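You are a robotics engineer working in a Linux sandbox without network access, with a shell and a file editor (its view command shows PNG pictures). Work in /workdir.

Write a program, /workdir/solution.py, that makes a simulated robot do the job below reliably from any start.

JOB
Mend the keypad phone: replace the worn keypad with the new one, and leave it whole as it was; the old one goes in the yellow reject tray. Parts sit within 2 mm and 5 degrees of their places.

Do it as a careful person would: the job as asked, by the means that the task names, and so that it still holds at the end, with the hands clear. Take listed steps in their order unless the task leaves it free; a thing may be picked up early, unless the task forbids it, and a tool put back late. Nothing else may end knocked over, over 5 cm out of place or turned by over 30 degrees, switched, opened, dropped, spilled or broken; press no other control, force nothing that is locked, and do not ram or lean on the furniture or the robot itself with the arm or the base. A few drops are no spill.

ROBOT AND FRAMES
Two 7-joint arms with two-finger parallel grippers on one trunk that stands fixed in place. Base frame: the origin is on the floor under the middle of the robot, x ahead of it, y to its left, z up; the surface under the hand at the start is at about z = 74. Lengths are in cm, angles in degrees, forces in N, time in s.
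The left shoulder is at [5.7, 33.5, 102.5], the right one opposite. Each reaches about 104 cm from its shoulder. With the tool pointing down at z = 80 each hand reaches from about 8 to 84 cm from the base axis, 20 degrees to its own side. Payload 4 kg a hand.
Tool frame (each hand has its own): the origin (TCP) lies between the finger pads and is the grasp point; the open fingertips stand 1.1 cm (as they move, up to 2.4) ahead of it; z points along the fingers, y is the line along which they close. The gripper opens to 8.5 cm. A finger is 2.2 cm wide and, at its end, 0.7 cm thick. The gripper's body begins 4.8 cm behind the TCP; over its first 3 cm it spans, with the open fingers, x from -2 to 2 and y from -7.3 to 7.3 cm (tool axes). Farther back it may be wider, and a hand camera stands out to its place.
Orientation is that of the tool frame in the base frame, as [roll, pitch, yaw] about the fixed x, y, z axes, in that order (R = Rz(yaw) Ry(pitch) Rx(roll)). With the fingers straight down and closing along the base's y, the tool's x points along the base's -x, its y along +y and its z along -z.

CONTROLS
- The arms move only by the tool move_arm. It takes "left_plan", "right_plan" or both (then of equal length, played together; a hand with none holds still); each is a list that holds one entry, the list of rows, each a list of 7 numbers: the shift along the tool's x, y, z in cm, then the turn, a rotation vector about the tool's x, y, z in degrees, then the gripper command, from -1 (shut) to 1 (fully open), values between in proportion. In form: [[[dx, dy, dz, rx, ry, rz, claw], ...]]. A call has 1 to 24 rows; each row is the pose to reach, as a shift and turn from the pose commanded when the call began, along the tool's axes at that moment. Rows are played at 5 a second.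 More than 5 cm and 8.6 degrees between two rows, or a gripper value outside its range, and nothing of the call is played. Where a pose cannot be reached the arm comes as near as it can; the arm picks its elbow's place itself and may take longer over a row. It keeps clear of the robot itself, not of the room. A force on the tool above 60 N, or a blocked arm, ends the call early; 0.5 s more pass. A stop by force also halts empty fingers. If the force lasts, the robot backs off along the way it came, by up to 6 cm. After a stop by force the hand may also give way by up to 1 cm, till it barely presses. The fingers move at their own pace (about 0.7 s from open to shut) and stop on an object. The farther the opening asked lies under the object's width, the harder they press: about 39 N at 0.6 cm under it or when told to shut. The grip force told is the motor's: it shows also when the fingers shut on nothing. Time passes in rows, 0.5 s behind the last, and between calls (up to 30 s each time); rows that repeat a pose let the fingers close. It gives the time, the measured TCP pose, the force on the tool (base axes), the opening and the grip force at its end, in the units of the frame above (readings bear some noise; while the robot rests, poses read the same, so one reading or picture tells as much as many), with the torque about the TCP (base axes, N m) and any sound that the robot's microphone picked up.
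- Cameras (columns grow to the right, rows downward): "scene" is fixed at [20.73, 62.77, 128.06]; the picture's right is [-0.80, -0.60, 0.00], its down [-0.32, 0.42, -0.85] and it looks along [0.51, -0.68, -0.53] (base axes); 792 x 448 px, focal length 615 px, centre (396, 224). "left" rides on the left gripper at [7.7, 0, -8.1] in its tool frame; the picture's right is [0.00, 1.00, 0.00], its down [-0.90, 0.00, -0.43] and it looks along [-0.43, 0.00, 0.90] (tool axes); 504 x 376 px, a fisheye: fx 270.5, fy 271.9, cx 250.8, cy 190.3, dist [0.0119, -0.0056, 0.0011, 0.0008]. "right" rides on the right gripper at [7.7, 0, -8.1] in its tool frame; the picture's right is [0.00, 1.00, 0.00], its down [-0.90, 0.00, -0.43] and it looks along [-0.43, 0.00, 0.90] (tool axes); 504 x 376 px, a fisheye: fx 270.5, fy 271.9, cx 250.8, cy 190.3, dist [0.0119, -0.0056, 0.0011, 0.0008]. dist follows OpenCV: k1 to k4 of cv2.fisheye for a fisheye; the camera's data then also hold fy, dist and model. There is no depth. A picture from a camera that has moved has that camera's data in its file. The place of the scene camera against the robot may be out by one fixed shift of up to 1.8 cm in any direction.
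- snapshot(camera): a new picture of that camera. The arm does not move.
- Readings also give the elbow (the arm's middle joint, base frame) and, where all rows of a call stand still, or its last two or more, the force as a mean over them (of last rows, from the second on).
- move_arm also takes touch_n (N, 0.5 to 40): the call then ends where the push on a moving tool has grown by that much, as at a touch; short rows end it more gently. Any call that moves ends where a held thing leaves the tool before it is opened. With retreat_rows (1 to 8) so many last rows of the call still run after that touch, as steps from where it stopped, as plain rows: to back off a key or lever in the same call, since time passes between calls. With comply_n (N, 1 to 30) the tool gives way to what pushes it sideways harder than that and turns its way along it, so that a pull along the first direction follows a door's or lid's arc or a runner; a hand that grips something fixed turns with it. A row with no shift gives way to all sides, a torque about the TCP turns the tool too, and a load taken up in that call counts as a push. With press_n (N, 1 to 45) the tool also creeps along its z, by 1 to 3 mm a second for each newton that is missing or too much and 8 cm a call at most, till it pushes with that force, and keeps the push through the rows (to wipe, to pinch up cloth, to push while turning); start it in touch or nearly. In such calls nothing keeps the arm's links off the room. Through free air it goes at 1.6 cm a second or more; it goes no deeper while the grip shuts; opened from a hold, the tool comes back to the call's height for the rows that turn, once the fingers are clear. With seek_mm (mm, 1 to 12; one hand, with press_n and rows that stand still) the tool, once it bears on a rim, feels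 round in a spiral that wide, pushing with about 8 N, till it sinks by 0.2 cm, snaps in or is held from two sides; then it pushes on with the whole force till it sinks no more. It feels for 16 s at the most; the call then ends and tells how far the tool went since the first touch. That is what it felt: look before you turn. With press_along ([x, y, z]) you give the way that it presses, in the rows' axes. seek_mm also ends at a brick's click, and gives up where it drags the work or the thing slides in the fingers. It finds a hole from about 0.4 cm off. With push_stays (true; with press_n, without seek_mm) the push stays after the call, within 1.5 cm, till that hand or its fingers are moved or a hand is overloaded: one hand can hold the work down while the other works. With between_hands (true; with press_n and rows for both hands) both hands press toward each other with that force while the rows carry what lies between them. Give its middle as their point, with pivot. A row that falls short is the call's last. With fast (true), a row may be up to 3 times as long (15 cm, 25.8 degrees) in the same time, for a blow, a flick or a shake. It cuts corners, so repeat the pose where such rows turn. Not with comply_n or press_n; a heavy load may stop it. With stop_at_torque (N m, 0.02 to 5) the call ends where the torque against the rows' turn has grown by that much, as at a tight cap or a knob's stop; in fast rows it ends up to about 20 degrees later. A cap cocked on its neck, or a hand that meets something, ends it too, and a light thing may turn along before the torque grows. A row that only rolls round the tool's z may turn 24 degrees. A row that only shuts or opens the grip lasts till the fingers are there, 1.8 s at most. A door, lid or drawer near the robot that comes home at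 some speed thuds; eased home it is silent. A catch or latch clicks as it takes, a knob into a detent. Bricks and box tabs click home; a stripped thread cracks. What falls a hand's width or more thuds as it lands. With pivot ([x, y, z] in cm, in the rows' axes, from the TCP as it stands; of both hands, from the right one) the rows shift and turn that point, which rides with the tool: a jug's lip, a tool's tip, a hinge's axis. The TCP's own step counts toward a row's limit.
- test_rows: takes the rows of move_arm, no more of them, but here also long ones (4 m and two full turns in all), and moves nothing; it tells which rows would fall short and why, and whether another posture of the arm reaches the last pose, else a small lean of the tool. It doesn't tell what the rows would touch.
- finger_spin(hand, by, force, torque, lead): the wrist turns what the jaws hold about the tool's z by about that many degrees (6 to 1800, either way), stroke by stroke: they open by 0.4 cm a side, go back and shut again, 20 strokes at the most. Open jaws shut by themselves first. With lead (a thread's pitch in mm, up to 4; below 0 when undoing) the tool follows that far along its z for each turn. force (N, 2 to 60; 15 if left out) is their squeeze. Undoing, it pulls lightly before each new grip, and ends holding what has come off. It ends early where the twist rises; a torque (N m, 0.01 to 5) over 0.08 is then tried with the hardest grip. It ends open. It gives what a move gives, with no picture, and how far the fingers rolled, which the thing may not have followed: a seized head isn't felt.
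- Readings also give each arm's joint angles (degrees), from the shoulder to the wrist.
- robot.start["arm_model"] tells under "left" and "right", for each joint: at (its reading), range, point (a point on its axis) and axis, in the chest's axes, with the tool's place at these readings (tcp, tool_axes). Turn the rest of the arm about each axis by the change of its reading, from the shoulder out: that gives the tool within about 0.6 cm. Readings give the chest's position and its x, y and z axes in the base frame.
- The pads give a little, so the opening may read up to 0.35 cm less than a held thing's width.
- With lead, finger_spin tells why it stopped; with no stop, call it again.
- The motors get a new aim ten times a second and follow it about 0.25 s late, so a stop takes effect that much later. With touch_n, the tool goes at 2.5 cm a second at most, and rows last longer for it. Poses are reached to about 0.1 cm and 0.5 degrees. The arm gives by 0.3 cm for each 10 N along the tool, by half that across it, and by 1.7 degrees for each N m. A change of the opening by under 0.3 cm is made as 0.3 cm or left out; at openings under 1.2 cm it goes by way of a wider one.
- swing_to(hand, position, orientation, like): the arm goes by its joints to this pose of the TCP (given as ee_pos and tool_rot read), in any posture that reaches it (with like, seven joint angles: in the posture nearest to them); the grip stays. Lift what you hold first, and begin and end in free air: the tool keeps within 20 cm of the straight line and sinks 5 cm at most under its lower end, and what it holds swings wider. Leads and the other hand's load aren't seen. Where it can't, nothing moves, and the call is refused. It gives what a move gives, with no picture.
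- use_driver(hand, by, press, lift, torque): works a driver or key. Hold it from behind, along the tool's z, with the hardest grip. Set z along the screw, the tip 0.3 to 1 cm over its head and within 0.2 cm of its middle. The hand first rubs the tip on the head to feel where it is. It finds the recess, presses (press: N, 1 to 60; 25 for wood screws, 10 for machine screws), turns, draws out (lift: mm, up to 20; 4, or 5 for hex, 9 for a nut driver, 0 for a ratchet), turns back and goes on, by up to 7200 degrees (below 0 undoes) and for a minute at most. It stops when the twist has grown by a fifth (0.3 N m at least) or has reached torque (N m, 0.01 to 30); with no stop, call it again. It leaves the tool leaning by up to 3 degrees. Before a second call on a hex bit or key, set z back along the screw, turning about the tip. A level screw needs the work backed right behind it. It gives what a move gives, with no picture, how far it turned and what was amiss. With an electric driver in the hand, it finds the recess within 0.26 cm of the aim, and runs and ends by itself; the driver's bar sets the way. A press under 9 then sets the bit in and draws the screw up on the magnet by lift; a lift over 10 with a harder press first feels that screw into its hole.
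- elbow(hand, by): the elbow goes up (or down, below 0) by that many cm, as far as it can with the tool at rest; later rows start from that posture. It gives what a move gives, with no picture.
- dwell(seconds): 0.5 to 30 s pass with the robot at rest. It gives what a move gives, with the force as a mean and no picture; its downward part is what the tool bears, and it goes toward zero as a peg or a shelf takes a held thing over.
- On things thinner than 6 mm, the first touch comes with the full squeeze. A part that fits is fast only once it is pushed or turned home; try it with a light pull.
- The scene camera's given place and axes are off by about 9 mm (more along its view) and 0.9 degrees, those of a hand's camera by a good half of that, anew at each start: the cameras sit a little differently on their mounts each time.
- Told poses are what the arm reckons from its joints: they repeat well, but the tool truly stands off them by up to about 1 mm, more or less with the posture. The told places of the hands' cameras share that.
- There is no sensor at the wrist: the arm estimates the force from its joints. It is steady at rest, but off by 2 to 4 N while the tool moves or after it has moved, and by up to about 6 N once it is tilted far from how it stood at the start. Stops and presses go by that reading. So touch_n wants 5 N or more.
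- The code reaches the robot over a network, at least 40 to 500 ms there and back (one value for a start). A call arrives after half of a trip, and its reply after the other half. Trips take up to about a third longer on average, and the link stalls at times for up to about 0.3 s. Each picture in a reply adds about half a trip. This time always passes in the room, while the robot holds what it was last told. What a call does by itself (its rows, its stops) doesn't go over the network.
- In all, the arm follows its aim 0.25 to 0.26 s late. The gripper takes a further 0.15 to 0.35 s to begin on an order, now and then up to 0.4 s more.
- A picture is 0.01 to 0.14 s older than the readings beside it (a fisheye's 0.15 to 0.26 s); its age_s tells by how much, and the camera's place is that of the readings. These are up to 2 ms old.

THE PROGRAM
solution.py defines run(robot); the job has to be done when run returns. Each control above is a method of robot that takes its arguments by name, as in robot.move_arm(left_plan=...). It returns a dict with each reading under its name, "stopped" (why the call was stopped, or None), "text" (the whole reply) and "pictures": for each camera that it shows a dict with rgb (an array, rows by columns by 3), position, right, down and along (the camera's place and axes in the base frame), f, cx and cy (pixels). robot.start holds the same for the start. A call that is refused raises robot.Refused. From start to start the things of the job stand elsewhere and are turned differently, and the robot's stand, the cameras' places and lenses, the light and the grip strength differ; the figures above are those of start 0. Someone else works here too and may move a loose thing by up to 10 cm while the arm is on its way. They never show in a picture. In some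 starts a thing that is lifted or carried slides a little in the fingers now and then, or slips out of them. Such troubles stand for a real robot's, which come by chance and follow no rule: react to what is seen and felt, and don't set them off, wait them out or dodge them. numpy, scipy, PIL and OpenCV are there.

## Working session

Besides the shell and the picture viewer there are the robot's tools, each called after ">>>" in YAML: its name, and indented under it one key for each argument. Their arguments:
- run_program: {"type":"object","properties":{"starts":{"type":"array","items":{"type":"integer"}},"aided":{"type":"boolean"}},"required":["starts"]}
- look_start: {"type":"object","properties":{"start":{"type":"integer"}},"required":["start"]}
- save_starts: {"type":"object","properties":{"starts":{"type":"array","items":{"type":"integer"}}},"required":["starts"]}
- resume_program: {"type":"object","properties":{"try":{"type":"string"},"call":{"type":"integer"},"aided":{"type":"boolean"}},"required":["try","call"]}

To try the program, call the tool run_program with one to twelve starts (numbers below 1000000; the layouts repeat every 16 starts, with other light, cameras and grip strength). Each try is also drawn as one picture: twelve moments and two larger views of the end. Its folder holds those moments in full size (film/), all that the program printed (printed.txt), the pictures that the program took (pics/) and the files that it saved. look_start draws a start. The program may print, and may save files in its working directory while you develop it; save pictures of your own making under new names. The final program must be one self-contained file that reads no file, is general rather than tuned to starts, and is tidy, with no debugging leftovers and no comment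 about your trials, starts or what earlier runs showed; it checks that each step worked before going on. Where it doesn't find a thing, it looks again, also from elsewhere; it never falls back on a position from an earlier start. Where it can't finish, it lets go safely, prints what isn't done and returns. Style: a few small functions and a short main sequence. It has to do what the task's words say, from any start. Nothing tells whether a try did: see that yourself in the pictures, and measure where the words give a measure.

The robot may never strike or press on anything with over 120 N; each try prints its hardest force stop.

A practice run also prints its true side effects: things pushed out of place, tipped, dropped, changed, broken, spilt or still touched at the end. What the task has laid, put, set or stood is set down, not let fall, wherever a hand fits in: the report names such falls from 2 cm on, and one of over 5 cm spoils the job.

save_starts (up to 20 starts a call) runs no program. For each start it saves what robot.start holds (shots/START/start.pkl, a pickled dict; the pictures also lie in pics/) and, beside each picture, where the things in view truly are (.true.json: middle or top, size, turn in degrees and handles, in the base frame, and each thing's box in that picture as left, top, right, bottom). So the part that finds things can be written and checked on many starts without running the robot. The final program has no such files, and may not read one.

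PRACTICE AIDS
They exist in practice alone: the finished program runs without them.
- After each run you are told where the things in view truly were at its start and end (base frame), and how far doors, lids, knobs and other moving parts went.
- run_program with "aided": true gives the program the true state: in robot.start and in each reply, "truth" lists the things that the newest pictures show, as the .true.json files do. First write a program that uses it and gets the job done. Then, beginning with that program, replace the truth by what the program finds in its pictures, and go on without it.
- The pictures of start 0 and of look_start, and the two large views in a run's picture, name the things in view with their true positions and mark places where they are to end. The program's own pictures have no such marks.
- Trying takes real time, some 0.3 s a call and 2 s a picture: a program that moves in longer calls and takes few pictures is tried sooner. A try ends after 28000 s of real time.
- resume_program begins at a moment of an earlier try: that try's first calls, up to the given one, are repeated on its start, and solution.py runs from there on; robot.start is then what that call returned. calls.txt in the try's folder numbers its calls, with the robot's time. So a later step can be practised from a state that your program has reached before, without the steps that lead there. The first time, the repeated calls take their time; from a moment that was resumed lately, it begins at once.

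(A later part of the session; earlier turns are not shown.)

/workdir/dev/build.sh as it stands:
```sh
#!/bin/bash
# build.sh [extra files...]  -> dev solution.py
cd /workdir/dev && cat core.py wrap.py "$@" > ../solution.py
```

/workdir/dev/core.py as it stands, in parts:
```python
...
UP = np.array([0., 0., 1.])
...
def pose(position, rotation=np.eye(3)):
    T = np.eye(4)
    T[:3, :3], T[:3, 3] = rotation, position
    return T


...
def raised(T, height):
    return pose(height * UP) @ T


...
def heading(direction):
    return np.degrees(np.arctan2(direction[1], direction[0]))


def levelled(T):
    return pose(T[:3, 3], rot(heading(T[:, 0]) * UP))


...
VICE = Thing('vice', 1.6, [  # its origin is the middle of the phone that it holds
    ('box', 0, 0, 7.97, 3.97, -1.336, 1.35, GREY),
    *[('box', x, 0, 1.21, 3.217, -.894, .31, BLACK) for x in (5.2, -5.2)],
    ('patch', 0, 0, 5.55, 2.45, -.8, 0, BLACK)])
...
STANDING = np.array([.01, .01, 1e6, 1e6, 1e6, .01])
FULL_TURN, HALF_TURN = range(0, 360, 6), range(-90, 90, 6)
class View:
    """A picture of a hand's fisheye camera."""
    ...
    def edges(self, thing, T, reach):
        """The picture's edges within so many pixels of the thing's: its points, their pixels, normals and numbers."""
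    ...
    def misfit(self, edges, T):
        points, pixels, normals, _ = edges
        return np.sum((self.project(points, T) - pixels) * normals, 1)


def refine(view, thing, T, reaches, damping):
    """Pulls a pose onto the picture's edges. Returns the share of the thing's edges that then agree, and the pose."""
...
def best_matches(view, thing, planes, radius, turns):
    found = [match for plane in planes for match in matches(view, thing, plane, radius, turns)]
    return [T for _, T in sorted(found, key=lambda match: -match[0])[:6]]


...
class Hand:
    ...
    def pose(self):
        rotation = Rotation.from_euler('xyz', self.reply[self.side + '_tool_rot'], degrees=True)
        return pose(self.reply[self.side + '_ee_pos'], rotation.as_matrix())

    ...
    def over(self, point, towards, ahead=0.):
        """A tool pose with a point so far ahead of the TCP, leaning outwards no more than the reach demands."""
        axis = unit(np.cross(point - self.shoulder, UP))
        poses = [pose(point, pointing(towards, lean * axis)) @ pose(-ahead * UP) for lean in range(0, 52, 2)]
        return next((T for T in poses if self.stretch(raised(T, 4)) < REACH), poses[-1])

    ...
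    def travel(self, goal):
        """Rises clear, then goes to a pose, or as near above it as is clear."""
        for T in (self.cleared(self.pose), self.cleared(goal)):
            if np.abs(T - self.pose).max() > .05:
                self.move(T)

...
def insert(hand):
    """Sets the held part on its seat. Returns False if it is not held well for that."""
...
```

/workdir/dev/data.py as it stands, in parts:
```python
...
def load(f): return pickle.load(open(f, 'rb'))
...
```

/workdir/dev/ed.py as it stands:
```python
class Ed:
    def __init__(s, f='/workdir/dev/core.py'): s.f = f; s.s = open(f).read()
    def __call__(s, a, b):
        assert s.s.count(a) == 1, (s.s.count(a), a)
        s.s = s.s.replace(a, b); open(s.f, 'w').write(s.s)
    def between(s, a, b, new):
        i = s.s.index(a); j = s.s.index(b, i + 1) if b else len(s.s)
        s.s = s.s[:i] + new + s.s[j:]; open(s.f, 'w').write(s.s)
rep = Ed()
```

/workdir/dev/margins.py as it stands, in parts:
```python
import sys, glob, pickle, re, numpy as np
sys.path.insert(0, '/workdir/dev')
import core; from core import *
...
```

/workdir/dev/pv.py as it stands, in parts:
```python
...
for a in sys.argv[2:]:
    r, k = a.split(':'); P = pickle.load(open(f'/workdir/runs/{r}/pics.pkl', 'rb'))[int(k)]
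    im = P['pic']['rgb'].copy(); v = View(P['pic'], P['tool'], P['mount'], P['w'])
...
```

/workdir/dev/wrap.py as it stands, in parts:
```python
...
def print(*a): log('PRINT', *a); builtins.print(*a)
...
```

View /workdir/v/vn.png

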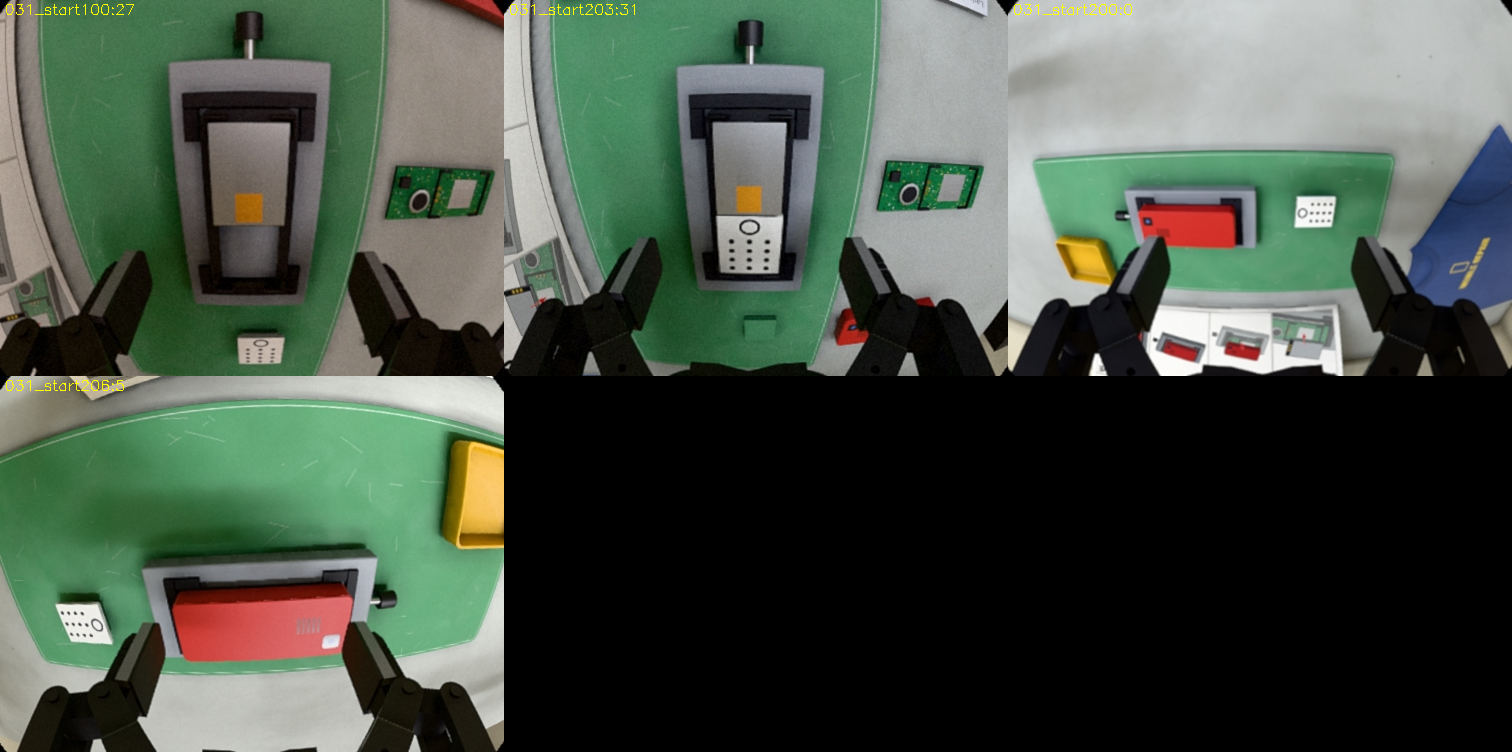

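```bash
cd /workdir/dev; cat > /tmp/d.py <<'EOF'
import sys, pickle, numpy as np
sys.path.insert(0, '/workdir/dev')
from core import *
np.set_printoptions(precision=2, suppress=True, linewidth=200)
for r, k in (('031_start100', 27), ('031_start203', 31), ('031_start203', 30+3)):
    P = pickle.load(open(f'/workdir/runs/{r}/pics.pkl', 'rb'))[k]
    kind, name, (near, radius), T, mount = P['jobs'][0]
    v = View(P['pic'], P['tool'], mount, P['w']); print(r, k, 'near', near[:3, 3], heading(near[:, 0]), 'age', P['pic'].get('age_s'))
    gs = best_matches(v, VICE, [levelled(near)], radius, HALF_TURN)
    for g in [near, *gs[:3]]:
        U = g; out = []
        for reach in (12, 8, 5, 3, 2, 2):
            q, U = refine(v, VICE, U, (reach,), STANDING); out.append('%s %.1f q%.2f' % (U[:2, 3], heading(U[:, 0]), q))
        print('  ', g[:2, 3], '%.1f' % heading(g[:, 0]), '->', out)
    e = v.edges(VICE, near, 4); m = v.misfit(e, near)
    for o in (0, 1, 2):
        for n in ((1, 0), (-1, 0), (0, 1), (0, -1)):
            sel = (VICE.owner[e[3], 0] == o) & np.all(VICE.normals[e[3], :2] == n, 1)
            tot = ((VICE.owner[:, 0] == o) & np.all(VICE.normals[:, :2] == n, 1)).sum()
            print('     ', o, n, sel.sum(), '/', tot, np.round(np.median(m[sel]), 2) if sel.any() else '', end=';')
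        print()
EOF
python3 /tmp/d.py
```

```text
031_start100 27 near [60.59 -3.53 77.68] -90.13294043035467 age 0.222
   [60.59 -3.53] -90.1 -> ['[60.61 -3.52] -90.1 q0.42', '[60.6  -3.51] -90.1 q0.39', '[60.61 -3.51] -90.1 q0.43', '[60.59 -3.52] -90.1 q0.47', '[60.59 -3.52] -90.1 q0.50', '[60.58 -3.52] -90.1 q0.50']
   [60.59 -3.38] -90.1 -> ['[60.61 -3.51] -90.1 q0.41', '[60.6  -3.51] -90.1 q0.39', '[60.61 -3.51] -90.1 q0.43', '[60.6  -3.52] -90.1 q0.46', '[60.59 -3.52] -90.1 q0.51', '[60.58 -3.52] -90.1 q0.51']
   [60.58 -3.38] -84.1 -> ['[60.61 -3.54] -88.3 q0.14', '[60.6  -3.51] -89.9 q0.37', '[60.61 -3.51] -90.0 q0.44', '[60.6  -3.52] -90.0 q0.47', '[60.59 -3.52] -90.0 q0.50', '[60.58 -3.52] -90.1 q0.50']
   [60.61 -3.38] -96.1 -> ['[60.53 -3.51] -92.9 q0.12', '[60.61 -3.52] -90.6 q0.37', '[60.6  -3.51] -90.2 q0.45', '[60.6  -3.52] -90.2 q0.48', '[60.59 -3.52] -90.1 q0.49', '[60.58 -3.52] -90.1 q0.50']
      0 (1, 0) 27 / 27 -0.18;      0 (-1, 0) 27 / 27 -1.7;      0 (0, 1) 55 / 55 -1.11;      0 (0, -1) 55 / 55 -0.55;
      1 (1, 0) 22 / 22 0.17;      1 (-1, 0) 4 / 4 -0.8;      1 (0, 1) 8 / 8 -1.3;      1 (0, -1) 8 / 8 -0.3;
      2 (1, 0) 3 / 4 0.57;      2 (-1, 0) 22 / 22 -1.52;      2 (0, 1) 8 / 8 -0.73;      2 (0, -1) 8 / 8 -0.37;
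031_start203 31 near [70.53  6.48 77.68] -89.47774443829208 age 0.249
   [70.53  6.48] -89.5 -> ['[70.71  6.56] -89.7 q0.53', '[70.71  6.57] -89.5 q0.54', '[70.71  6.57] -89.5 q0.55', '[70.7   6.57] -89.5 q0.55', '[70.69  6.56] -89.5 q0.52', '[70.69  6.56] -89.5 q0.52']
   [70.68  6.63] -89.5 -> ['[70.72  6.56] -89.6 q0.51', '[70.71  6.57] -89.5 q0.53', '[70.71  6.57] -89.5 q0.55', '[70.7   6.56] -89.5 q0.54', '[70.69  6.56] -89.5 q0.52', '[70.69  6.56] -89.5 q0.52']
   [70.7   6.61] -95.5 -> ['[70.69  6.52] -91.0 q0.23', '[70.72  6.57] -89.7 q0.48', '[70.71  6.57] -89.5 q0.52', '[70.7   6.57] -89.5 q0.53', '[70.69  6.56] -89.5 q0.52', '[70.69  6.56] -89.5 q0.52']
   [70.66  6.64] -83.5 -> ['[70.69  6.52] -88.2 q0.28', '[70.71  6.57] -89.4 q0.51', '[70.71  6.57] -89.5 q0.53', '[70.7   6.57] -89.5 q0.54', '[70.69  6.56] -89.5 q0.53', '[70.69  6.56] -89.5 q0.52']
      0 (1, 0) 27 / 27 1.04;      0 (-1, 0) 27 / 27 -1.65;      0 (0, 1) 55 / 55 -3.39;      0 (0, -1) 55 / 55 2.07;
      1 (1, 0) 22 / 22 1.4;      1 (-1, 0) 3 / 4 -2.02;      1 (0, 1) 6 / 8 -3.93;      1 (0, -1) 8 / 8 2.53;
      2 (1, 0) 4 / 4 1.75;      2 (-1, 0) 22 / 22 -2.02;      2 (0, 1) 8 / 8 -3.01;      2 (0, -1) 8 / 8 2.13;
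031_start203 33 near [70.48  6.58 77.68] -89.42432573884965 age 0.231
   [70.48  6.58] -89.4 -> ['[70.56  6.55] -89.7 q0.88', '[70.56  6.56] -89.7 q0.96', '[70.56  6.56] -89.7 q0.96', '[70.56  6.56] -89.7 q0.96', '[70.56  6.56] -89.7 q0.96', '[70.56  6.56] -89.7 q0.96']
   [70.63  6.58] -89.4 -> ['[70.56  6.55] -89.7 q0.84', '[70.56  6.56] -89.7 q0.96', '[70.56  6.56] -89.7 q0.96', '[70.56  6.56] -89.7 q0.96', '[70.56  6.56] -89.7 q0.96', '[70.56  6.56] -89.7 q0.96']
   [70.63  6.56] -95.4 -> ['[70.56  6.52] -90.1 q0.54', '[70.56  6.56] -89.7 q0.96', '[70.56  6.56] -89.7 q0.96', '[70.56  6.56] -89.7 q0.96', '[70.56  6.56] -89.7 q0.96', '[70.56  6.56] -89.7 q0.96']
   [70.63  6.6 ] -83.4 -> ['[70.68  6.52] -86.9 q0.21', '[70.56  6.54] -89.6 q0.92', '[70.56  6.56] -89.7 q0.96', '[70.56  6.56] -89.7 q0.96', '[70.56  6.56] -89.7 q0.96', '[70.56  6.56] -89.7 q0.96']
      0 (1, 0) 27 / 27 -0.29;      0 (-1, 0) 27 / 27 0.26;      0 (0, 1) 55 / 55 -1.15;      0 (0, -1) 55 / 55 1.21;
      1 (1, 0) 22 / 22 -0.32;      1 (-1, 0) 4 / 4 0.22;      1 (0, 1) 8 / 8 -1.23;      1 (0, -1) 8 / 8 1.13;
      2 (1, 0) 4 / 4 -0.63;      2 (-1, 0) 22 / 22 0.65;      2 (0, 1) 8 / 8 -1.52;      2 (0, -1) 8 / 8 1.5;
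```

```bash
cd /workdir/dev; cat > /tmp/d.py <<'EOF'
import sys, pickle, glob, numpy as np
sys.path.insert(0, '/workdir/dev')
from core import *
np.set_printoptions(precision=2, suppress=True, linewidth=200)
alld = []
for d in sorted(glob.glob('/workdir/runs/031*')):
    P = pickle.load(open(d + '/pics.pkl', 'rb')); side = P[-1]['side']
    M = [(i, inv(p['tool']) @ pose(p['pic']['position'], np.transpose([p['pic'][k] for k in ('right', 'down', 'along')]))) for i, p in enumerate(P) if p['side'] == side]
    med = np.median([m[:3, 3] for _, m in M], 0)
    dev = [(i, m[:3, 3] - med) for i, m in M]
    print(d[-8:], 'ages', np.round([min(p['pic']['age_s'] for p in P), max(p['pic']['age_s'] for p in P)], 2), [(i, e.round(2).tolist()) for i, e in dev if norm(e) > .06])
EOF
python3 /tmp/d.py; grep -A3 -B3 "^1[34][09] " ../runs/031_start203/calls.txt
```

```text
start100 ages [0.2  0.23] [(2, [-0.14, 0.14, 0.01]), (3, [-0.01, 0.19, 0.01]), (4, [0.09, 0.15, -0.0]), (5, [0.13, 0.1, 0.01]), (6, [0.08, 0.01, 0.02]), (7, [-0.03, -0.06, -0.03]), (8, [-0.1, 0.12, 0.02]), (9, [-0.09, 0.08, -0.01]), (11, [0.09, 0.08, -0.0]), (12, [0.12, 0.08, 0.01]), (14, [0.12, 0.09, 0.0]), (15, [0.13, 0.08, 0.03]), (17, [0.1, 0.09, -0.0]), (18, [0.13, 0.1, 0.01]), (22, [0.14, 0.04, -0.03]), (23, [0.14, 0.1, -0.01]), (25, [0.14, 0.1, 0.03]), (26, [0.14, 0.1, 0.01]), (28, [-0.12, 0.1, -0.01]), (35, [0.14, 0.07, -0.01]), (40, [0.12, 0.07, 0.04]), (45, [0.14, 0.09, -0.0]), (50, [0.12, 0.12, -0.0])]
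start200 ages [0.19 0.22] [(2, [-0.02, 0.01, -0.06]), (3, [0.09, 0.2, 0.05]), (4, [0.13, 0.11, 0.01]), (5, [0.2, 0.03, 0.01]), (6, [0.11, -0.07, -0.03]), (7, [0.06, -0.04, 0.0]), (8, [-0.03, 0.05, -0.0]), (9, [0.04, 0.14, -0.0]), (10, [0.04, 0.14, -0.02]), (12, [0.13, -0.06, -0.02]), (13, [0.1, -0.06, -0.02]), (15, [0.13, -0.07, 0.05]), (16, [0.11, -0.03, -0.0]), (17, [-0.06, 0.0, -0.02]), (18, [0.08, -0.1, -0.0]), (19, [0.09, -0.09, 0.01]), (20, [-0.04, 0.04, 0.04]), (22, [0.11, -0.05, -0.01]), (23, [0.13, -0.05, -0.04]), (25, [0.13, -0.09, 0.01]), (29, [-0.05, -0.01, 0.03]), (32, [0.11, -0.03, 0.02]), (37, [0.14, -0.06, -0.0]), (41, [-0.09, 0.04, 0.01]), (42, [0.13, -0.06, 0.02]), (43, [-0.03, 0.01, -0.07]), (46, [-0.05, 0.01, 0.03]), (47, [0.14, -0.04, 0.0])]
start201 ages [0.17 0.2 ] [(0, [-0.03, 0.14, -0.02]), (2, [-0.07, 0.1, 0.01]), (5, [0.11, -0.03, -0.01]), (6, [0.14, 0.08, -0.0]), (7, [0.09, 0.18, 0.0]), (8, [-0.03, 0.13, 0.01]), (9, [-0.03, 0.14, 0.01]), (11, [0.13, 0.03, -0.01]), (12, [0.11, -0.01, 0.01]), (14, [0.11, -0.01, -0.0]), (15, [0.1, 0.02, -0.01]), (17, [0.11, 0.02, -0.01]), (18, [0.13, 0.01, -0.01]), (19, [-0.11, 0.03, -0.0]), (21, [-0.08, -0.01, 0.01]), (22, [0.07, 0.03, 0.04]), (23, [0.07, 0.02, 0.0]), (25, [0.05, 0.04, 0.03]), (26, [-0.08, 0.06, -0.01]), (27, [0.04, -0.06, -0.04]), (34, [0.13, 0.03, 0.04]), (39, [0.11, 0.01, -0.01]), (40, [-0.06, -0.06, -0.06]), (44, [0.13, 0.02, -0.0])]
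start202 ages [0.19 0.23] [(0, [-0.13, 0.15, 0.01]), (2, [-0.13, 0.04, 0.01]), (3, [-0.1, -0.06, -0.05]), (4, [0.09, 0.02, -0.04]), (5, [0.1, 0.12, -0.01]), (6, [0.09, 0.15, 0.03]), (7, [-0.05, 0.21, -0.01]), (8, [-0.13, 0.07, -0.0]), (9, [-0.13, 0.07, -0.0]), (11, [0.11, 0.18, 0.01]), (12, [0.08, 0.11, 0.03]), (13, [-0.03, -0.05, 0.03]), (14, [0.12, 0.07, -0.03]), (15, [0.09, 0.1, -0.02]), (17, [0.1, 0.15, -0.0]), (18, [0.08, 0.1, 0.0]), (19, [-0.11, 0.04, 0.04]), (22, [0.05, 0.0, -0.05]), (23, [-0.04, 0.04, 0.04]), (24, [0.03, 0.04, 0.05]), (28, [-0.05, -0.05, -0.06]), (31, [0.1, 0.12, -0.01]), (36, [0.11, 0.11, 0.01]), (41, [0.06, 0.12, 0.01]), (45, [-0.04, 0.08, 0.06]), (46, [0.03, -0.05, 0.05])]
start203 ages [0.23 0.26] [(0, [0.11, 0.08, -0.01]), (2, [0.05, 0.12, 0.0]), (4, [-0.01, -0.06, -0.02]), (5, [0.09, -0.12, 0.03]), (6, [0.17, -0.07, 0.01]), (7, [0.22, 0.01, 0.02]), (8, [0.12, 0.08, -0.01]), (9, [0.11, 0.07, 0.0]), (11, [0.11, -0.12, 0.01]), (12, [0.09, -0.12, 0.02]), (14, [0.08, -0.12, -0.0]), (15, [0.09, -0.11, 0.01]), (17, [0.08, -0.08, -0.02]), (18, [0.07, -0.14, -0.0]), (19, [-0.04, 0.09, -0.03]), (21, [-0.03, 0.07, 0.0]), (22, [0.02, -0.1, 0.02]), (23, [0.02, -0.12, -0.02]), (24, [-0.01, -0.08, -0.01]), (25, [-0.01, -0.12, -0.06]), (26, [-0.0, 0.04, -0.06]), (27, [-0.03, -0.08, -0.02]), (32, [0.12, 0.11, 0.01]), (39, [0.08, -0.1, -0.0]), (44, [0.08, -0.16, 0.04]), (49, [0.1, -0.13, 0.0]), (53, [-0.07, 0.07, -0.04]), (54, [-0.06, -0.05, -0.04])]
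start204 ages [0.17 0.2 ] [(0, [0.05, 0.1, 0.02]), (2, [-0.02, 0.09, 0.0]), (4, [0.0, -0.05, 0.05]), (5, [0.13, -0.05, 0.0]), (6, [0.19, 0.04, 0.0]), (7, [0.09, 0.14, -0.01]), (8, [-0.01, 0.1, 0.0]), (9, [-0.01, 0.09, 0.0]), (11, [0.11, 0.01, -0.01]), (12, [0.09, -0.02, -0.04]), (14, [0.11, -0.01, 0.04]), (15, [0.09, -0.03, 0.01]), (16, [0.12, -0.01, -0.03]), (17, [0.11, -0.02, -0.03]), (19, [0.09, 0.02, -0.01]), (20, [0.11, -0.03, 0.0]), (21, [-0.06, 0.07, 0.01]), (25, [-0.04, 0.09, 0.02]), (26, [0.0, -0.06, -0.05]), (30, [-0.05, -0.03, -0.06]), (32, [-0.09, -0.01, -0.01]), (33, [0.1, -0.01, -0.0]), (38, [0.09, 0.0, 0.02]), (39, [-0.06, -0.01, -0.02]), (40, [-0.08, -0.01, 0.0]), (42, [-0.1, -0.06, -0.0]), (43, [0.1, 0.03, 0.02]), (47, [-0.11, 0.02, -0.03])]
start205 ages [0.17 0.2 ] [(3, [-0.09, 0.21, -0.0]), (4, [0.04, 0.28, -0.01]), (5, [0.16, 0.21, 0.01]), (6, [0.19, 0.11, -0.01]), (7, [0.12, -0.02, -0.01]), (9, [-0.11, 0.18, -0.03]), (10, [-0.1, 0.16, 0.01]), (12, [0.19, 0.01, -0.0]), (13, [0.16, 0.09, 0.0]), (15, [0.19, 0.06, -0.01]), (16, [0.18, 0.06, 0.01]), (18, [0.19, 0.07, -0.03]), (19, [0.16, 0.08, -0.0]), (22, [0.17, 0.12, 0.0]), (23, [0.14, 0.12, 0.01]), (25, [0.17, 0.1, 0.02]), (28, [0.21, 0.07, -0.05]), (30, [0.19, 0.07, -0.01]), (32, [0.18, 0.08, -0.01]), (33, [0.16, 0.07, 0.01]), (37, [-0.06, -0.03, 0.01]), (38, [0.18, 0.09, 0.01]), (46, [0.18, 0.06, -0.01]), (51, [0.22, 0.09, 0.0]), (55, [-0.05, 0.03, 0.02]), (56, [0.17, 0.1, 0.03])]
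start206 ages [0.2  0.23] [(0, [-0.13, 0.09, -0.02]), (1, [-0.03, -0.04, 0.08]), (2, [-0.08, 0.03, -0.01]), (5, [0.09, 0.05, 0.0]), (6, [0.05, 0.15, -0.01]), (7, [-0.06, 0.18, 0.01]), (8, [-0.11, 0.06, 0.01]), (9, [-0.11, 0.06, 0.02]), (11, [0.08, 0.11, 0.05]), (12, [0.12, 0.11, 0.01]), (13, [-0.05, -0.04, 0.02]), (14, [0.09, 0.09, -0.03]), (15, [0.09, 0.11, -0.0]), (16, [0.02, -0.05, -0.03]), (17, [0.06, 0.1, 0.0]), (18, [0.06, 0.07, 0.02]), (19, [-0.06, 0.03, 0.01]), (21, [0.02, 0.06, 0.0]), (25, [-0.02, -0.05, -0.03]), (26, [0.05, -0.04, -0.0]), (30, [-0.08, -0.03, 0.01]), (31, [0.13, 0.1, -0.01]), (36, [0.08, 0.09, 0.02]), (38, [-0.06, -0.03, -0.03]), (41, [0.11, 0.14, -0.01]), (42, [-0.01, -0.04, -0.06]), (45, [-0.07, 0.08, 0.06])]
start207 ages [0.2  0.23] [(0, [0.13, -0.04, -0.01]), (2, [0.13, -0.09, -0.01]), (3, [0.09, 0.03, -0.01]), (5, [-0.1, -0.1, -0.02]), (6, [0.01, -0.2, 0.01]), (7, [0.08, -0.19, 0.01]), (8, [0.11, -0.07, -0.0]), (9, [0.13, -0.08, -0.02]), (10, [0.02, 0.05, 0.04]), (11, [-0.08, -0.12, 0.03]), (12, [-0.06, -0.11, 0.01]), (13, [-0.09, 0.03, 0.03]), (14, [-0.07, -0.15, -0.02]), (15, [-0.08, -0.13, 0.02]), (17, [-0.08, -0.07, 0.04]), (18, [-0.06, -0.16, 0.0]), (19, [-0.05, 0.06, -0.01]), (21, [-0.11, -0.1, -0.07]), (22, [-0.1, -0.07, -0.05]), (23, [0.01, 0.08, -0.04]), (24, [-0.13, -0.07, -0.03]), (31, [-0.08, -0.1, -0.0]), (33, [0.04, 0.01, 0.08]), (34, [0.03, 0.01, 0.08]), (35, [0.03, 0.01, 0.07]), (36, [-0.09, -0.12, 0.03]), (40, [0.03, 0.05, 0.02]), (41, [-0.08, -0.11, 0.03]), (46, [-0.13, -0.06, -0.05])]
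start208 ages [0.19 0.22] [(0, [0.16, 0.09, -0.09]), (2, [0.1, -0.0, 0.0]), (4, [-0.04, -0.05, 0.04]), (5, [-0.01, -0.15, 0.01]), (6, [0.05, -0.17, -0.02]), (7, [0.15, -0.12, 0.03]), (8, [0.14, 0.01, 0.01]), (9, [0.12, -0.0, 0.02]), (11, [0.0, -0.14, -0.01]), (12, [-0.02, -0.14, -0.0]), (14, [0.0, -0.16, -0.01]), (15, [-0.02, -0.13, -0.02]), (17, [0.01, -0.12, 0.0]), (18, [-0.03, -0.13, 0.02]), (21, [-0.05, -0.15, 0.02]), (22, [-0.07, -0.07, 0.0]), (24, [-0.05, -0.1, -0.01]), (25, [0.0, -0.03, 0.13]), (31, [0.0, -0.13, -0.0]), (36, [0.01, -0.09, -0.02]), (41, [0.0, -0.09, 0.01]), (46, [-0.06, -0.05, 0.03])]
start209 ages [0.18 0.24] [(1, [-0.03, -0.01, -0.05]), (2, [-0.23, 0.09, -0.02]), (3, [-0.23, 0.22, 0.01]), (4, [-0.07, 0.31, 0.01]), (5, [0.02, 0.22, -0.0]), (6, [0.09, 0.06, -0.03]), (7, [-0.06, -0.09, -0.01]), (8, [-0.23, 0.02, 0.0]), (9, [-0.23, 0.04, 0.01]), (11, [0.03, 0.17, -0.03]), (12, [0.01, 0.22, -0.01]), (13, [0.02, -0.01, 0.06]), (14, [0.02, 0.22, 0.01]), (15, [0.05, 0.2, -0.01]), (17, [0.01, 0.19, -0.01]), (18, [0.05, 0.2, 0.0]), (21, [0.0, 0.27, -0.04]), (22, [0.02, 0.24, -0.04]), (24, [-0.0, 0.2, 0.02]), (27, [-0.06, -0.02, 0.01]), (28, [0.04, 0.19, -0.03]), (29, [0.01, 0.27, 0.0]), (30, [-0.06, -0.0, -0.09]), (32, [0.04, -0.05, -0.02]), (34, [0.06, 0.2, -0.01]), (39, [0.05, 0.23, -0.02]), (44, [0.07, 0.2, 0.02]), (45, [-0.0, 0.04, 0.11]), (49, [0.01, 0.26, -0.0])]
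start210 ages [0.21 0.26] [(2, [0.14, -0.19, -0.03]), (3, [0.02, -0.26, -0.03]), (4, [-0.13, -0.26, -0.02]), (5, [-0.17, -0.13, -0.01]), (6, [-0.1, -0.03, 0.0]), (8, [0.11, -0.12, 0.01]), (9, [0.11, -0.12, 0.01]), (11, [-0.15, -0.16, -0.01]), (12, [-0.19, -0.1, -0.02]), (14, [-0.15, -0.11, -0.04]), (15, [-0.14, -0.12, 0.02]), (17, [-0.12, -0.12, 0.03]), (18, [-0.16, -0.11, 0.03]), (19, [-0.07, 0.0, -0.03]), (22, [-0.16, -0.04, 0.01]), (23, [-0.14, -0.12, -0.02]), (24, [-0.15, -0.08, 0.01]), (28, [0.03, -0.01, -0.06]), (31, [0.06, 0.03, -0.04]), (33, [-0.15, -0.1, 0.0]), (38, [-0.12, -0.04, -0.01]), (43, [-0.16, -0.11, 0.1]), (48, [-0.04, 0.06, -0.02])]
127 252.5 s move_arm
128 254.6 s move_arm
129 256.3 s move_arm
130 257.3 s move_arm
131 259.0 s move_arm
132 259.1 s snapshot
133 260.2 s move_arm
--
136 281.7 s move_arm
137 283.6 s move_arm
138 284.8 s move_arm
139 286.1 s move_arm
140 286.2 s snapshot
141 289.9 s move_arm
142 290.0 s snapshot
143 294.3 s move_arm
--
146 296.0 s snapshot
147 298.5 s move_arm
148 300.0 s move_arm
149 301.6 s move_arm
150 303.8 s move_arm
151 305.6 s move_arm
152 306.5 s move_arm
```

```bash
cd /workdir/dev && cat > /tmp/p.py <<'EOF'
import sys; sys.path.insert(0, '/workdir/dev')
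from ed import rep
rep('''        picture, mount = self.robot.snapshot(camera=self.side)['pictures'][self.side], self.mount
        return View(picture, self.pose, mount, self.width)
''', '''        """Takes a picture, after a rest because pictures lag behind the readings."""
        self.reply = self.robot.dwell(seconds=.5)
        return View(self.robot.snapshot(camera=self.side)['pictures'][self.side], self.pose, self.mount, self.width)
''')
rep('''        hand.travel(raised(hand.pose, 8))
''', '''        hand.travel(hand.over(hand.pose[:3, 3] + 8 * UP, heading(hand.pose[:, 0])))
''')
EOF
python3 /tmp/p.py; awk 'length > 120 {print FILENAME": "FNR": "length}' core.py; ./build.sh
```

```text
(no output)
```

>>> run_program:
  starts: [203,211,212,213,214,215,216,217,218,219,220,221]
  aided: true

```text
start 203: the program ran to its end; ended at 441 s after 268 calls; force stops 0; side effects: none; picture: runs/032_start203/film.png
truly, at the start (base frame, cm): new keypad middle [69.5, 21.5, 75.7], turned -90.0 degrees; front shell middle [70.5, 6.5, 77.0], turned -90.0 degrees; back shell middle [70.5, 6.5, 77.6], turned -90.0 degrees; tray top [79.0, -12.5, 75.0], turned -90.0 degrees; yellow reject tray middle [79.0, -12.5, 75.7], turned -90.0 degrees; phone vice middle [70.5, 5.3, 75.7], turned -90.0 degrees; green job board middle [73.5, 6.5, 74.6], turned -90.0 degrees
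truly, at the end (base frame, cm): front shell middle [70.5, 6.5, 77.0], turned -90.0 degrees; back shell middle [70.5, 6.5, 77.6], turned -90.0 degrees; worn keypad middle [79.3, -12.6, 75.4], turned -31.0 degrees; tray top [79.0, -12.5, 75.0], turned -90.0 degrees; yellow reject tray middle [79.0, -12.5, 75.7], turned -90.0 degrees; keypad leaflet middle [96.5, 0.7, 87.3], turned -91.0 degrees; phone vice middle [70.5, 5.3, 75.7], turned -90.0 degrees; green job board middle [73.5, 6.5, 74.6], turned -90.0 degrees
Starting over: the battery slipped out.
The phone is mended.

start 211: the program ran to its end; ended at 518 s after 252 calls; force stops 0; side effects: none; picture: runs/032_start211/film.png
truly, at the start (base frame, cm): new keypad middle [59.5, 26.5, 75.7], turned -90.0 degrees; front shell middle [60.5, 11.5, 77.0], turned -90.0 degrees; back shell middle [60.5, 11.5, 77.6], turned -90.0 degrees; tray top [69.0, -7.5, 75.0], turned -90.0 degrees; phone vice middle [60.5, 10.3, 75.7], turned -90.0 degrees; green job board middle [63.5, 11.5, 74.6], turned -90.0 degrees; yellow reject tray middle [69.0, -7.5, 75.7], turned -90.0 degrees; shop t-shirt middle [72.8, 64.9, 74.2], its own corners (two of the hem, then the upper outer ends) [[89.4, 88.1, 74.2], [56.1, 88.1, 74.2], [47.5, 53.4, 74.3], [98.0, 53.4, 74.3]], the middle of its top edge [72.8, 44.6, 74.2], 100% lying open
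truly, at the end (base frame, cm): front shell middle [60.5, 11.5, 77.0], turned -90.0 degrees; back shell middle [60.5, 11.5, 77.6], turned -90.0 degrees; worn keypad middle [69.0, -7.5, 75.4], turned -33.0 degrees; tray top [69.0, -7.5, 75.0], turned -90.0 degrees; yellow reject tray middle [69.0, -7.5, 75.7], turned -90.0 degrees; phone vice middle [60.5, 10.3, 75.7], turned -90.0 degrees; green job board middle [63.5, 11.5, 74.6], turned -90.0 degrees; keypad leaflet middle [88.4, 13.0, 87.3], turned -91.0 degrees
The phone is mended.

start 212: the program ran to its end; ended at 429 s after 253 calls; force stops 0; side effects: none; picture: runs/032_start212/film.png
truly, at the start (base frame, cm): new keypad middle [59.5, 11.5, 75.7], turned -90.0 degrees; front shell middle [60.5, -3.5, 77.0], turned -90.0 degrees; back shell middle [60.5, -3.5, 77.6], turned -90.0 degrees; tray top [69.0, -22.5, 75.0], turned -90.0 degrees; phone vice middle [60.5, -4.7, 75.7], turned -90.0 degrees; yellow reject tray middle [69.0, -22.5, 75.7], turned -90.0 degrees; green job board middle [63.5, -3.5, 74.6], turned -90.0 degrees; keypad leaflet middle [87.1, -7.2, 87.3], turned -92.0 degrees
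truly, at the end (base frame, cm): new keypad middle [60.5, -0.6, 76.8], turned -90.0 degrees; front shell middle [60.5, -3.5, 77.0], turned -90.0 degrees; back shell middle [60.5, -3.5, 77.6], turned -90.0 degrees; worn keypad middle [69.1, -22.5, 75.4], turned 10.0 degrees; tray top [69.0, -22.5, 75.0], turned -90.0 degrees; yellow reject tray middle [69.0, -22.5, 75.7], turned -90.0 degrees; keypad leaflet middle [87.1, -7.2, 87.3], turned -92.0 degrees; phone vice middle [60.5, -4.7, 75.7], turned -90.0 degrees; green job board middle [63.5, -3.5, 74.6], turned -90.0 degrees
The phone is mended.

start 213: the program ran to its end; ended at 417 s after 248 calls; force stops 0; side effects: none; picture: runs/032_start213/film.png
truly, at the start (base frame, cm): new keypad middle [59.5, 21.5, 75.7], turned -90.0 degrees; front shell middle [60.5, 6.5, 77.0], turned -90.0 degrees; back shell middle [60.5, 6.5, 77.6], turned -90.0 degrees; tray top [69.0, -12.5, 75.0], turned -90.0 degrees; yellow reject tray middle [69.0, -12.5, 75.7], turned -90.0 degrees; phone vice middle [60.5, 5.3, 75.7], turned -90.0 degrees; green job board middle [63.5, 6.5, 74.6], turned -90.0 degrees
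truly, at the end (base frame, cm): front shell middle [60.5, 6.5, 77.0], turned -90.0 degrees; back shell middle [60.5, 6.5, 77.6], turned -90.0 degrees; worn keypad middle [69.2, -12.7, 75.4], turned -37.0 degrees; tray top [69.0, -12.5, 75.0], turned -90.0 degrees; yellow reject tray middle [69.0, -12.5, 75.7], turned -90.0 degrees; phone vice middle [60.5, 5.3, 75.7], turned -90.0 degrees; green job board middle [63.5, 6.5, 74.6], turned -90.0 degrees; keypad leaflet middle [87.5, 13.6, 87.3], turned -86.0 degrees
The phone is mended.

start 214: the program ran to its end; ended at 452 s after 255 calls; force stops 0; side effects: none; picture: runs/032_start214/film.png
truly, at the start (base frame, cm): new keypad middle [59.5, 6.5, 75.7], turned -90.0 degrees; front shell middle [60.5, -8.5, 77.0], turned -90.0 degrees; back shell middle [60.5, -8.5, 77.6], turned -90.0 degrees; tray top [69.0, -27.5, 75.0], turned -90.0 degrees; yellow reject tray middle [69.0, -27.5, 75.7], turned -90.0 degrees; phone vice middle [60.5, -9.7, 75.7], turned -90.0 degrees; green job board middle [63.5, -8.5, 74.6], turned -90.0 degrees; keypad leaflet middle [87.4, -17.3, 87.3], turned -92.0 degrees; shop t-shirt middle [72.8, 44.9, 74.2], its own corners (two of the hem, then the upper outer ends) [[89.4, 68.1, 74.2], [56.1, 68.1, 74.2], [47.5, 33.4, 74.3], [98.0, 33.4, 74.3]], the middle of its top edge [72.8, 24.6, 74.2], 100% lying open
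truly, at the end (base frame, cm): new keypad middle [60.5, -5.6, 76.8], turned -90.0 degrees; front shell middle [60.5, -8.5, 77.0], turned -90.0 degrees; back shell middle [60.5, -8.5, 77.6], turned -90.0 degrees; worn keypad middle [69.1, -27.4, 75.4], turned 5.0 degrees; tray top [69.0, -27.5, 75.0], turned -90.0 degrees; yellow reject tray middle [69.0, -27.5, 75.7], turned -90.0 degrees; keypad leaflet middle [87.4, -17.3, 87.3], turned -92.0 degrees; phone vice middle [60.5, -9.7, 75.7], turned -90.0 degrees; green job board middle [63.5, -8.5, 74.6], turned -90.0 degrees; microfibre cloth middle [38.3, 56.2, 75.8], its own corners [[35.5, 59.6, 74.1], [31.1, 49.6, 74.1], [36.4, 49.7, 74.1], [49.2, 63.7, 74.1]], 35% lying open
The phone is mended.

start 215: the program ran to its end; ended at 435 s after 247 calls; force stops 0; side effects: none; picture: runs/032_start215/film.png
truly, at the start (base frame, cm): new keypad middle [64.5, 21.5, 75.7], turned -90.0 degrees; front shell middle [65.5, 6.5, 77.0], turned -90.0 degrees; back shell middle [65.5, 6.5, 77.6], turned -90.0 degrees; tray top [74.0, -12.5, 75.0], turned -90.0 degrees; phone vice middle [65.5, 5.3, 75.7], turned -90.0 degrees; yellow reject tray middle [74.0, -12.5, 75.7], turned -90.0 degrees; green job board middle [68.5, 6.5, 74.6], turned -90.0 degrees
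truly, at the end (base frame, cm): front shell middle [65.5, 6.5, 77.0], turned -90.0 degrees; back shell middle [65.5, 6.5, 77.6], turned -90.0 degrees; worn keypad middle [74.2, -12.5, 75.4], turned -34.0 degrees; tray top [74.0, -12.5, 75.0], turned -90.0 degrees; yellow reject tray middle [74.0, -12.5, 75.7], turned -90.0 degrees; keypad leaflet middle [92.9, 0.3, 87.3], turned -95.0 degrees; phone vice middle [65.5, 5.3, 75.7], turned -90.0 degrees; green job board middle [68.5, 6.5, 74.6], turned -90.0 degrees
The phone is mended.

start 216: the program ran to its end; ended at 434 s after 252 calls; force stops 0; side effects: none; picture: runs/032_start216/film.png
truly, at the start (base frame, cm): new keypad middle [64.5, 6.5, 75.7], turned -90.0 degrees; front shell middle [65.5, -8.5, 77.0], turned -90.0 degrees; back shell middle [65.5, -8.5, 77.6], turned -90.0 degrees; tray top [74.0, -27.5, 75.0], turned -90.0 degrees; phone vice middle [65.5, -9.7, 75.7], turned -90.0 degrees; green job board middle [68.5, -8.5, 74.6], turned -90.0 degrees; yellow reject tray middle [74.0, -27.5, 75.7], turned -90.0 degrees
truly, at the end (base frame, cm): new keypad middle [65.5, -5.6, 76.8], turned -90.0 degrees; front shell middle [65.5, -8.5, 77.0], turned -90.0 degrees; back shell middle [65.5, -8.5, 77.6], turned -90.0 degrees; worn keypad middle [74.1, -27.5, 75.4], turned 5.0 degrees; tray top [74.0, -27.5, 75.0], turned -90.0 degrees; yellow reject tray middle [74.0, -27.5, 75.7], turned -90.0 degrees; phone vice middle [65.5, -9.7, 75.7], turned -90.0 degrees; green job board middle [68.5, -8.5, 74.6], turned -90.0 degrees; keypad leaflet middle [93.4, -7.9, 87.3], turned -89.0 degrees; microfibre cloth middle [43.3, 56.2, 75.8], its own corners [[40.5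, 59.6, 74.1], [36.1, 49.6, 74.1], [41.4, 49.8, 74.1], [54.2, 63.7, 74.1]], 35% lying open
The phone is mended.

start 217: the program ran to its end; ended at 442 s after 250 calls; force stops 0; side effects: none; picture: runs/032_start217/film.png
truly, at the start (base frame, cm): new keypad middle [64.5, 21.5, 75.7], turned -90.0 degrees; front shell middle [65.5, 6.5, 77.0], turned -90.0 degrees; back shell middle [65.5, 6.5, 77.6], turned -90.0 degrees; tray top [74.0, -12.5, 75.0], turned -90.0 degrees; yellow reject tray middle [74.0, -12.5, 75.7], turned -90.0 degrees; phone vice middle [65.5, 5.3, 75.7], turned -90.0 degrees
truly, at the end (base frame, cm): front shell middle [65.5, 6.5, 77.0], turned -90.0 degrees; back shell middle [65.5, 6.5, 77.6], turned -90.0 degrees; worn keypad middle [74.2, -12.6, 75.4], turned -34.0 degrees; tray top [74.0, -12.5, 75.0], turned -90.0 degrees; yellow reject tray middle [74.0, -12.5, 75.7], turned -90.0 degrees; phone vice middle [65.5, 5.3, 75.7], turned -90.0 degrees; green job board middle [68.5, 6.5, 74.6], turned -90.0 degrees; keypad leaflet middle [93.5, 10.7, 87.3], turned -93.0 degrees
The phone is mended.

start 218: the program ran to its end; ended at 487 s after 266 calls; force stops 0; side effects: none; picture: runs/032_start218/film.png
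truly, at the start (base frame, cm): new keypad middle [64.5, 16.5, 75.7], turned -90.0 degrees; front shell middle [65.5, 1.5, 77.0], turned -90.0 degrees; back shell middle [65.5, 1.5, 77.6], turned -90.0 degrees; tray top [74.0, -17.5, 75.0], turned -90.0 degrees; yellow reject tray middle [74.0, -17.5, 75.7], turned -90.0 degrees; phone vice middle [65.5, 0.3, 75.7], turned -90.0 degrees; green job board middle [68.5, 1.5, 74.6], turned -90.0 degrees
truly, at the end (base frame, cm): front shell middle [65.5, 1.5, 77.0], turned -90.0 degrees; back shell middle [65.5, 1.5, 77.6], turned -90.0 degrees; worn keypad middle [74.3, -17.7, 75.4], turned -37.0 degrees; tray top [74.0, -17.5, 75.0], turned -90.0 degrees; yellow reject tray middle [74.0, -17.5, 75.7], turned -90.0 degrees; phone vice middle [65.5, 0.3, 75.7], turned -90.0 degrees; green job board middle [68.5, 1.5, 74.6], turned -90.0 degrees; keypad leaflet middle [92.7, 10.6, 87.3], turned -85.0 degrees
Starting over: the battery slipped out.
The phone is mended.

start 219: the program ran to its end; ended at 505 s after 275 calls; force stops 0; side effects: none; picture: runs/032_start219/film.png
truly, at the start (base frame, cm): new keypad middle [69.5, 21.5, 75.7], turned -90.0 degrees; front shell middle [70.5, 6.5, 77.0], turned -90.0 degrees; back shell middle [70.5, 6.5, 77.6], turned -90.0 degrees; tray top [79.0, -12.5, 75.0], turned -90.0 degrees; yellow reject tray middle [79.0, -12.5, 75.7], turned -90.0 degrees; phone vice middle [70.5, 5.3, 75.7], turned -90.0 degrees; green job board middle [73.5, 6.5, 74.6], turned -90.0 degrees
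truly, at the end (base frame, cm): front shell middle [70.5, 6.5, 77.0], turned -90.0 degrees; back shell middle [70.5, 6.5, 77.6], turned -90.0 degrees; worn keypad middle [79.3, -12.7, 75.4], turned -32.0 degrees; tray top [79.0, -12.5, 75.0], turned -90.0 degrees; yellow reject tray middle [79.0, -12.5, 75.7], turned -90.0 degrees; keypad leaflet middle [96.5, 0.7, 87.3], turned -91.0 degrees; phone vice middle [70.5, 5.3, 75.7], turned -90.0 degrees; green job board middle [73.5, 6.5, 74.6], turned -90.0 degrees
The phone is mended.

start 220: the program ran to its end; ended at 454 s after 252 calls; force stops 0; side effects: none; picture: runs/032_start220/film.png
truly, at the start (base frame, cm): new keypad middle [64.5, 16.5, 75.7], turned -90.0 degrees; front shell middle [65.5, 1.5, 77.0], turned -90.0 degrees; back shell middle [65.5, 1.5, 77.6], turned -90.0 degrees; tray top [74.0, -17.5, 75.0], turned -90.0 degrees; yellow reject tray middle [74.0, -17.5, 75.7], turned -90.0 degrees; phone vice middle [65.5, 0.3, 75.7], turned -90.0 degrees; green job board middle [68.5, 1.5, 74.6], turned -90.0 degrees
truly, at the end (base frame, cm): front shell middle [65.5, 1.5, 77.0], turned -90.0 degrees; back shell middle [65.5, 1.5, 77.6], turned -90.0 degrees; worn keypad middle [74.3, -17.7, 75.4], turned -37.0 degrees; tray top [74.0, -17.5, 75.0], turned -90.0 degrees; yellow reject tray middle [74.0, -17.5, 75.7], turned -90.0 degrees; keypad leaflet middle [93.1, -4.5, 87.3], turned -86.0 degrees; phone vice middle [65.5, 0.3, 75.7], turned -90.0 degrees; green job board middle [68.5, 1.5, 74.6], turned -90.0 degrees
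The phone is mended.

start 221: the program ran to its end; ended at 501 s after 277 calls; force stops 0; side effects: none; picture: runs/032_start221/film.png
truly, at the start (base frame, cm): new keypad middle [69.5, 11.5, 75.7], turned -90.0 degrees; front shell middle [70.5, -3.5, 77.0], turned -90.0 degrees; back shell middle [70.5, -3.5, 77.6], turned -90.0 degrees; tray top [79.0, -22.5, 75.0], turned -90.0 degrees; phone vice middle [70.5, -4.7, 75.7], turned -90.0 degrees; yellow reject tray middle [79.0, -22.5, 75.7], turned -90.0 degrees; green job board middle [73.5, -3.5, 74.6], turned -90.0 degrees
truly, at the end (base frame, cm): new keypad middle [70.6, -0.6, 76.8], turned -90.0 degrees; front shell middle [70.5, -3.5, 77.0], turned -90.0 degrees; back shell middle [70.5, -3.5, 77.6], turned -90.0 degrees; worn keypad middle [79.1, -22.5, 75.4], turned 9.0 degrees; tray top [79.0, -22.5, 75.0], turned -90.0 degrees; yellow reject tray middle [79.0, -22.5, 75.7], turned -90.0 degrees; phone vice middle [70.5, -4.7, 75.7], turned -90.0 degrees; green job board middle [73.5, -3.5, 74.6], turned -90.0 degrees; keypad leaflet middle [98.3, 1.7, 87.3], turned -94.0 degrees; microfibre cloth middle [48.4, 61.1, 75.8], its own corners [[45.5, 64.6, 74.1], [41.1, 54.6, 74.1], [46.4, 54.7, 74.1], [59.2, 68.7, 74.1]], 35% lying open
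The phone is mended.
```

```bash
cd /workdir; python3 dev/marg2.py 032 | cut -c1-300; grep -h "joints" runs/032*/log.txt | sed 's/.*joints [a-z]* //' | tr -d '[]' | awk '{for(i=1;i<=14;i++){if(NR==1||$i<mn[i])mn[i]=$i; if(NR==1||$i>mx[i])mx[i]=$i}} END{for(i=1;i<=7;i++)printf "%s..%s  ", mn[i], mx[i+7]; print ""}'; for s in 218 219 221; do grep -c PICK runs/032_start$s/log.txt; done
```

```text
203 z77.7; battery slipped out.; SEAT battery [ 0.05 -0.02  0.24] [ 0.   -0.   51.57]
211 z77.6
212 N:track back shell q0.45 p5 t0; z77.6
213 N:track back shell q0.36 p5 t0; z77.61
214 z77.62
215 z77.58
216 z77.7
217 z77.62
218 z77.62; battery slipped out.
219 z77.55; SEAT new keypad [ 0.02 -0.05  0.12] [-0.2  -4.23  0.05]
220 z77.66
221 z77.65
('back shell', 'find') 72 median 0.99 [(0.73, '215:0'), (0.76, '220:0'), (0.79, '211:0')]
('back shell', 'track') 94 median 0.935 [(0.45, '217:5'), (0.48, '218:5'), (0.49, '215:5')]
('battery', 'find') 51 median 0.94 [(0.89, '218:38'), (0.89, '220:36'), (0.89, '221:13')]
('battery', 'track') 24 median 0.765 [(0.68, '215:14'), (0.72, '221:14'), (0.73, '217:14')]
('circuit board', 'find') 48 median 0.92 [(0.85, '221:34'), (0.86, '221:37'), (0.87, '215:18')]
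('circuit board', 'track') 24 median 0.865 [(0.72, '215:17'), (0.8, '221:17'), (0.82, '217:17')]
('new keypad', 'find') 38 median 0.98 [(0.95, '203:26'), (0.95, '211:29'), (0.95, '214:29')]
('new keypad', 'track') 14 median 0.92 [(0.89, '221:27'), (0.91, '211:27'), (0.91, '214:27')]
('reject tray', 'find') 48 median 0.87 [(0.68, '218:9'), (0.69, '216:9'), (0.7, '219:9')]
('reject tray', 'track') 12 median 0.745 [(0.7, '215:21'), (0.7, '220:21'), (0.72, '213:21')]
('vice', 'find') 100 median 0.99 [(0.74, '221:46'), (0.78, '212:43'), (0.78, '213:43')]
('worn keypad', 'find') 36 median 0.965 [(0.89, '221:49'), (0.9, '211:24'), (0.91, '213:46')]
('worn keypad', 'track') 12 median 0.89 [(0.88, '217:22'), (0.88, '221:22'), (0.89, '212:22')]
new keypad seat xy,z,rot max [0.09 0.04 0.36] mean [ 0.05 -0.01  0.17]
circuit board seat xy,z,rot max [0.07 0.11 0.23] mean [0.04 0.03 0.07]
battery seat xy,z,rot max [0.1  0.05 0.3 ] mean [ 0.05 -0.01  0.14]
back shell seat xy,z,rot max [0.06 0.19 0.39] mean [0.04 0.15 0.15]
-66.2..136.2  -47.6..83.1  -104.1..81.2  3...115.2  -28...65.4  28.9..102.2  -158.6..159.2  
9
9
9
```

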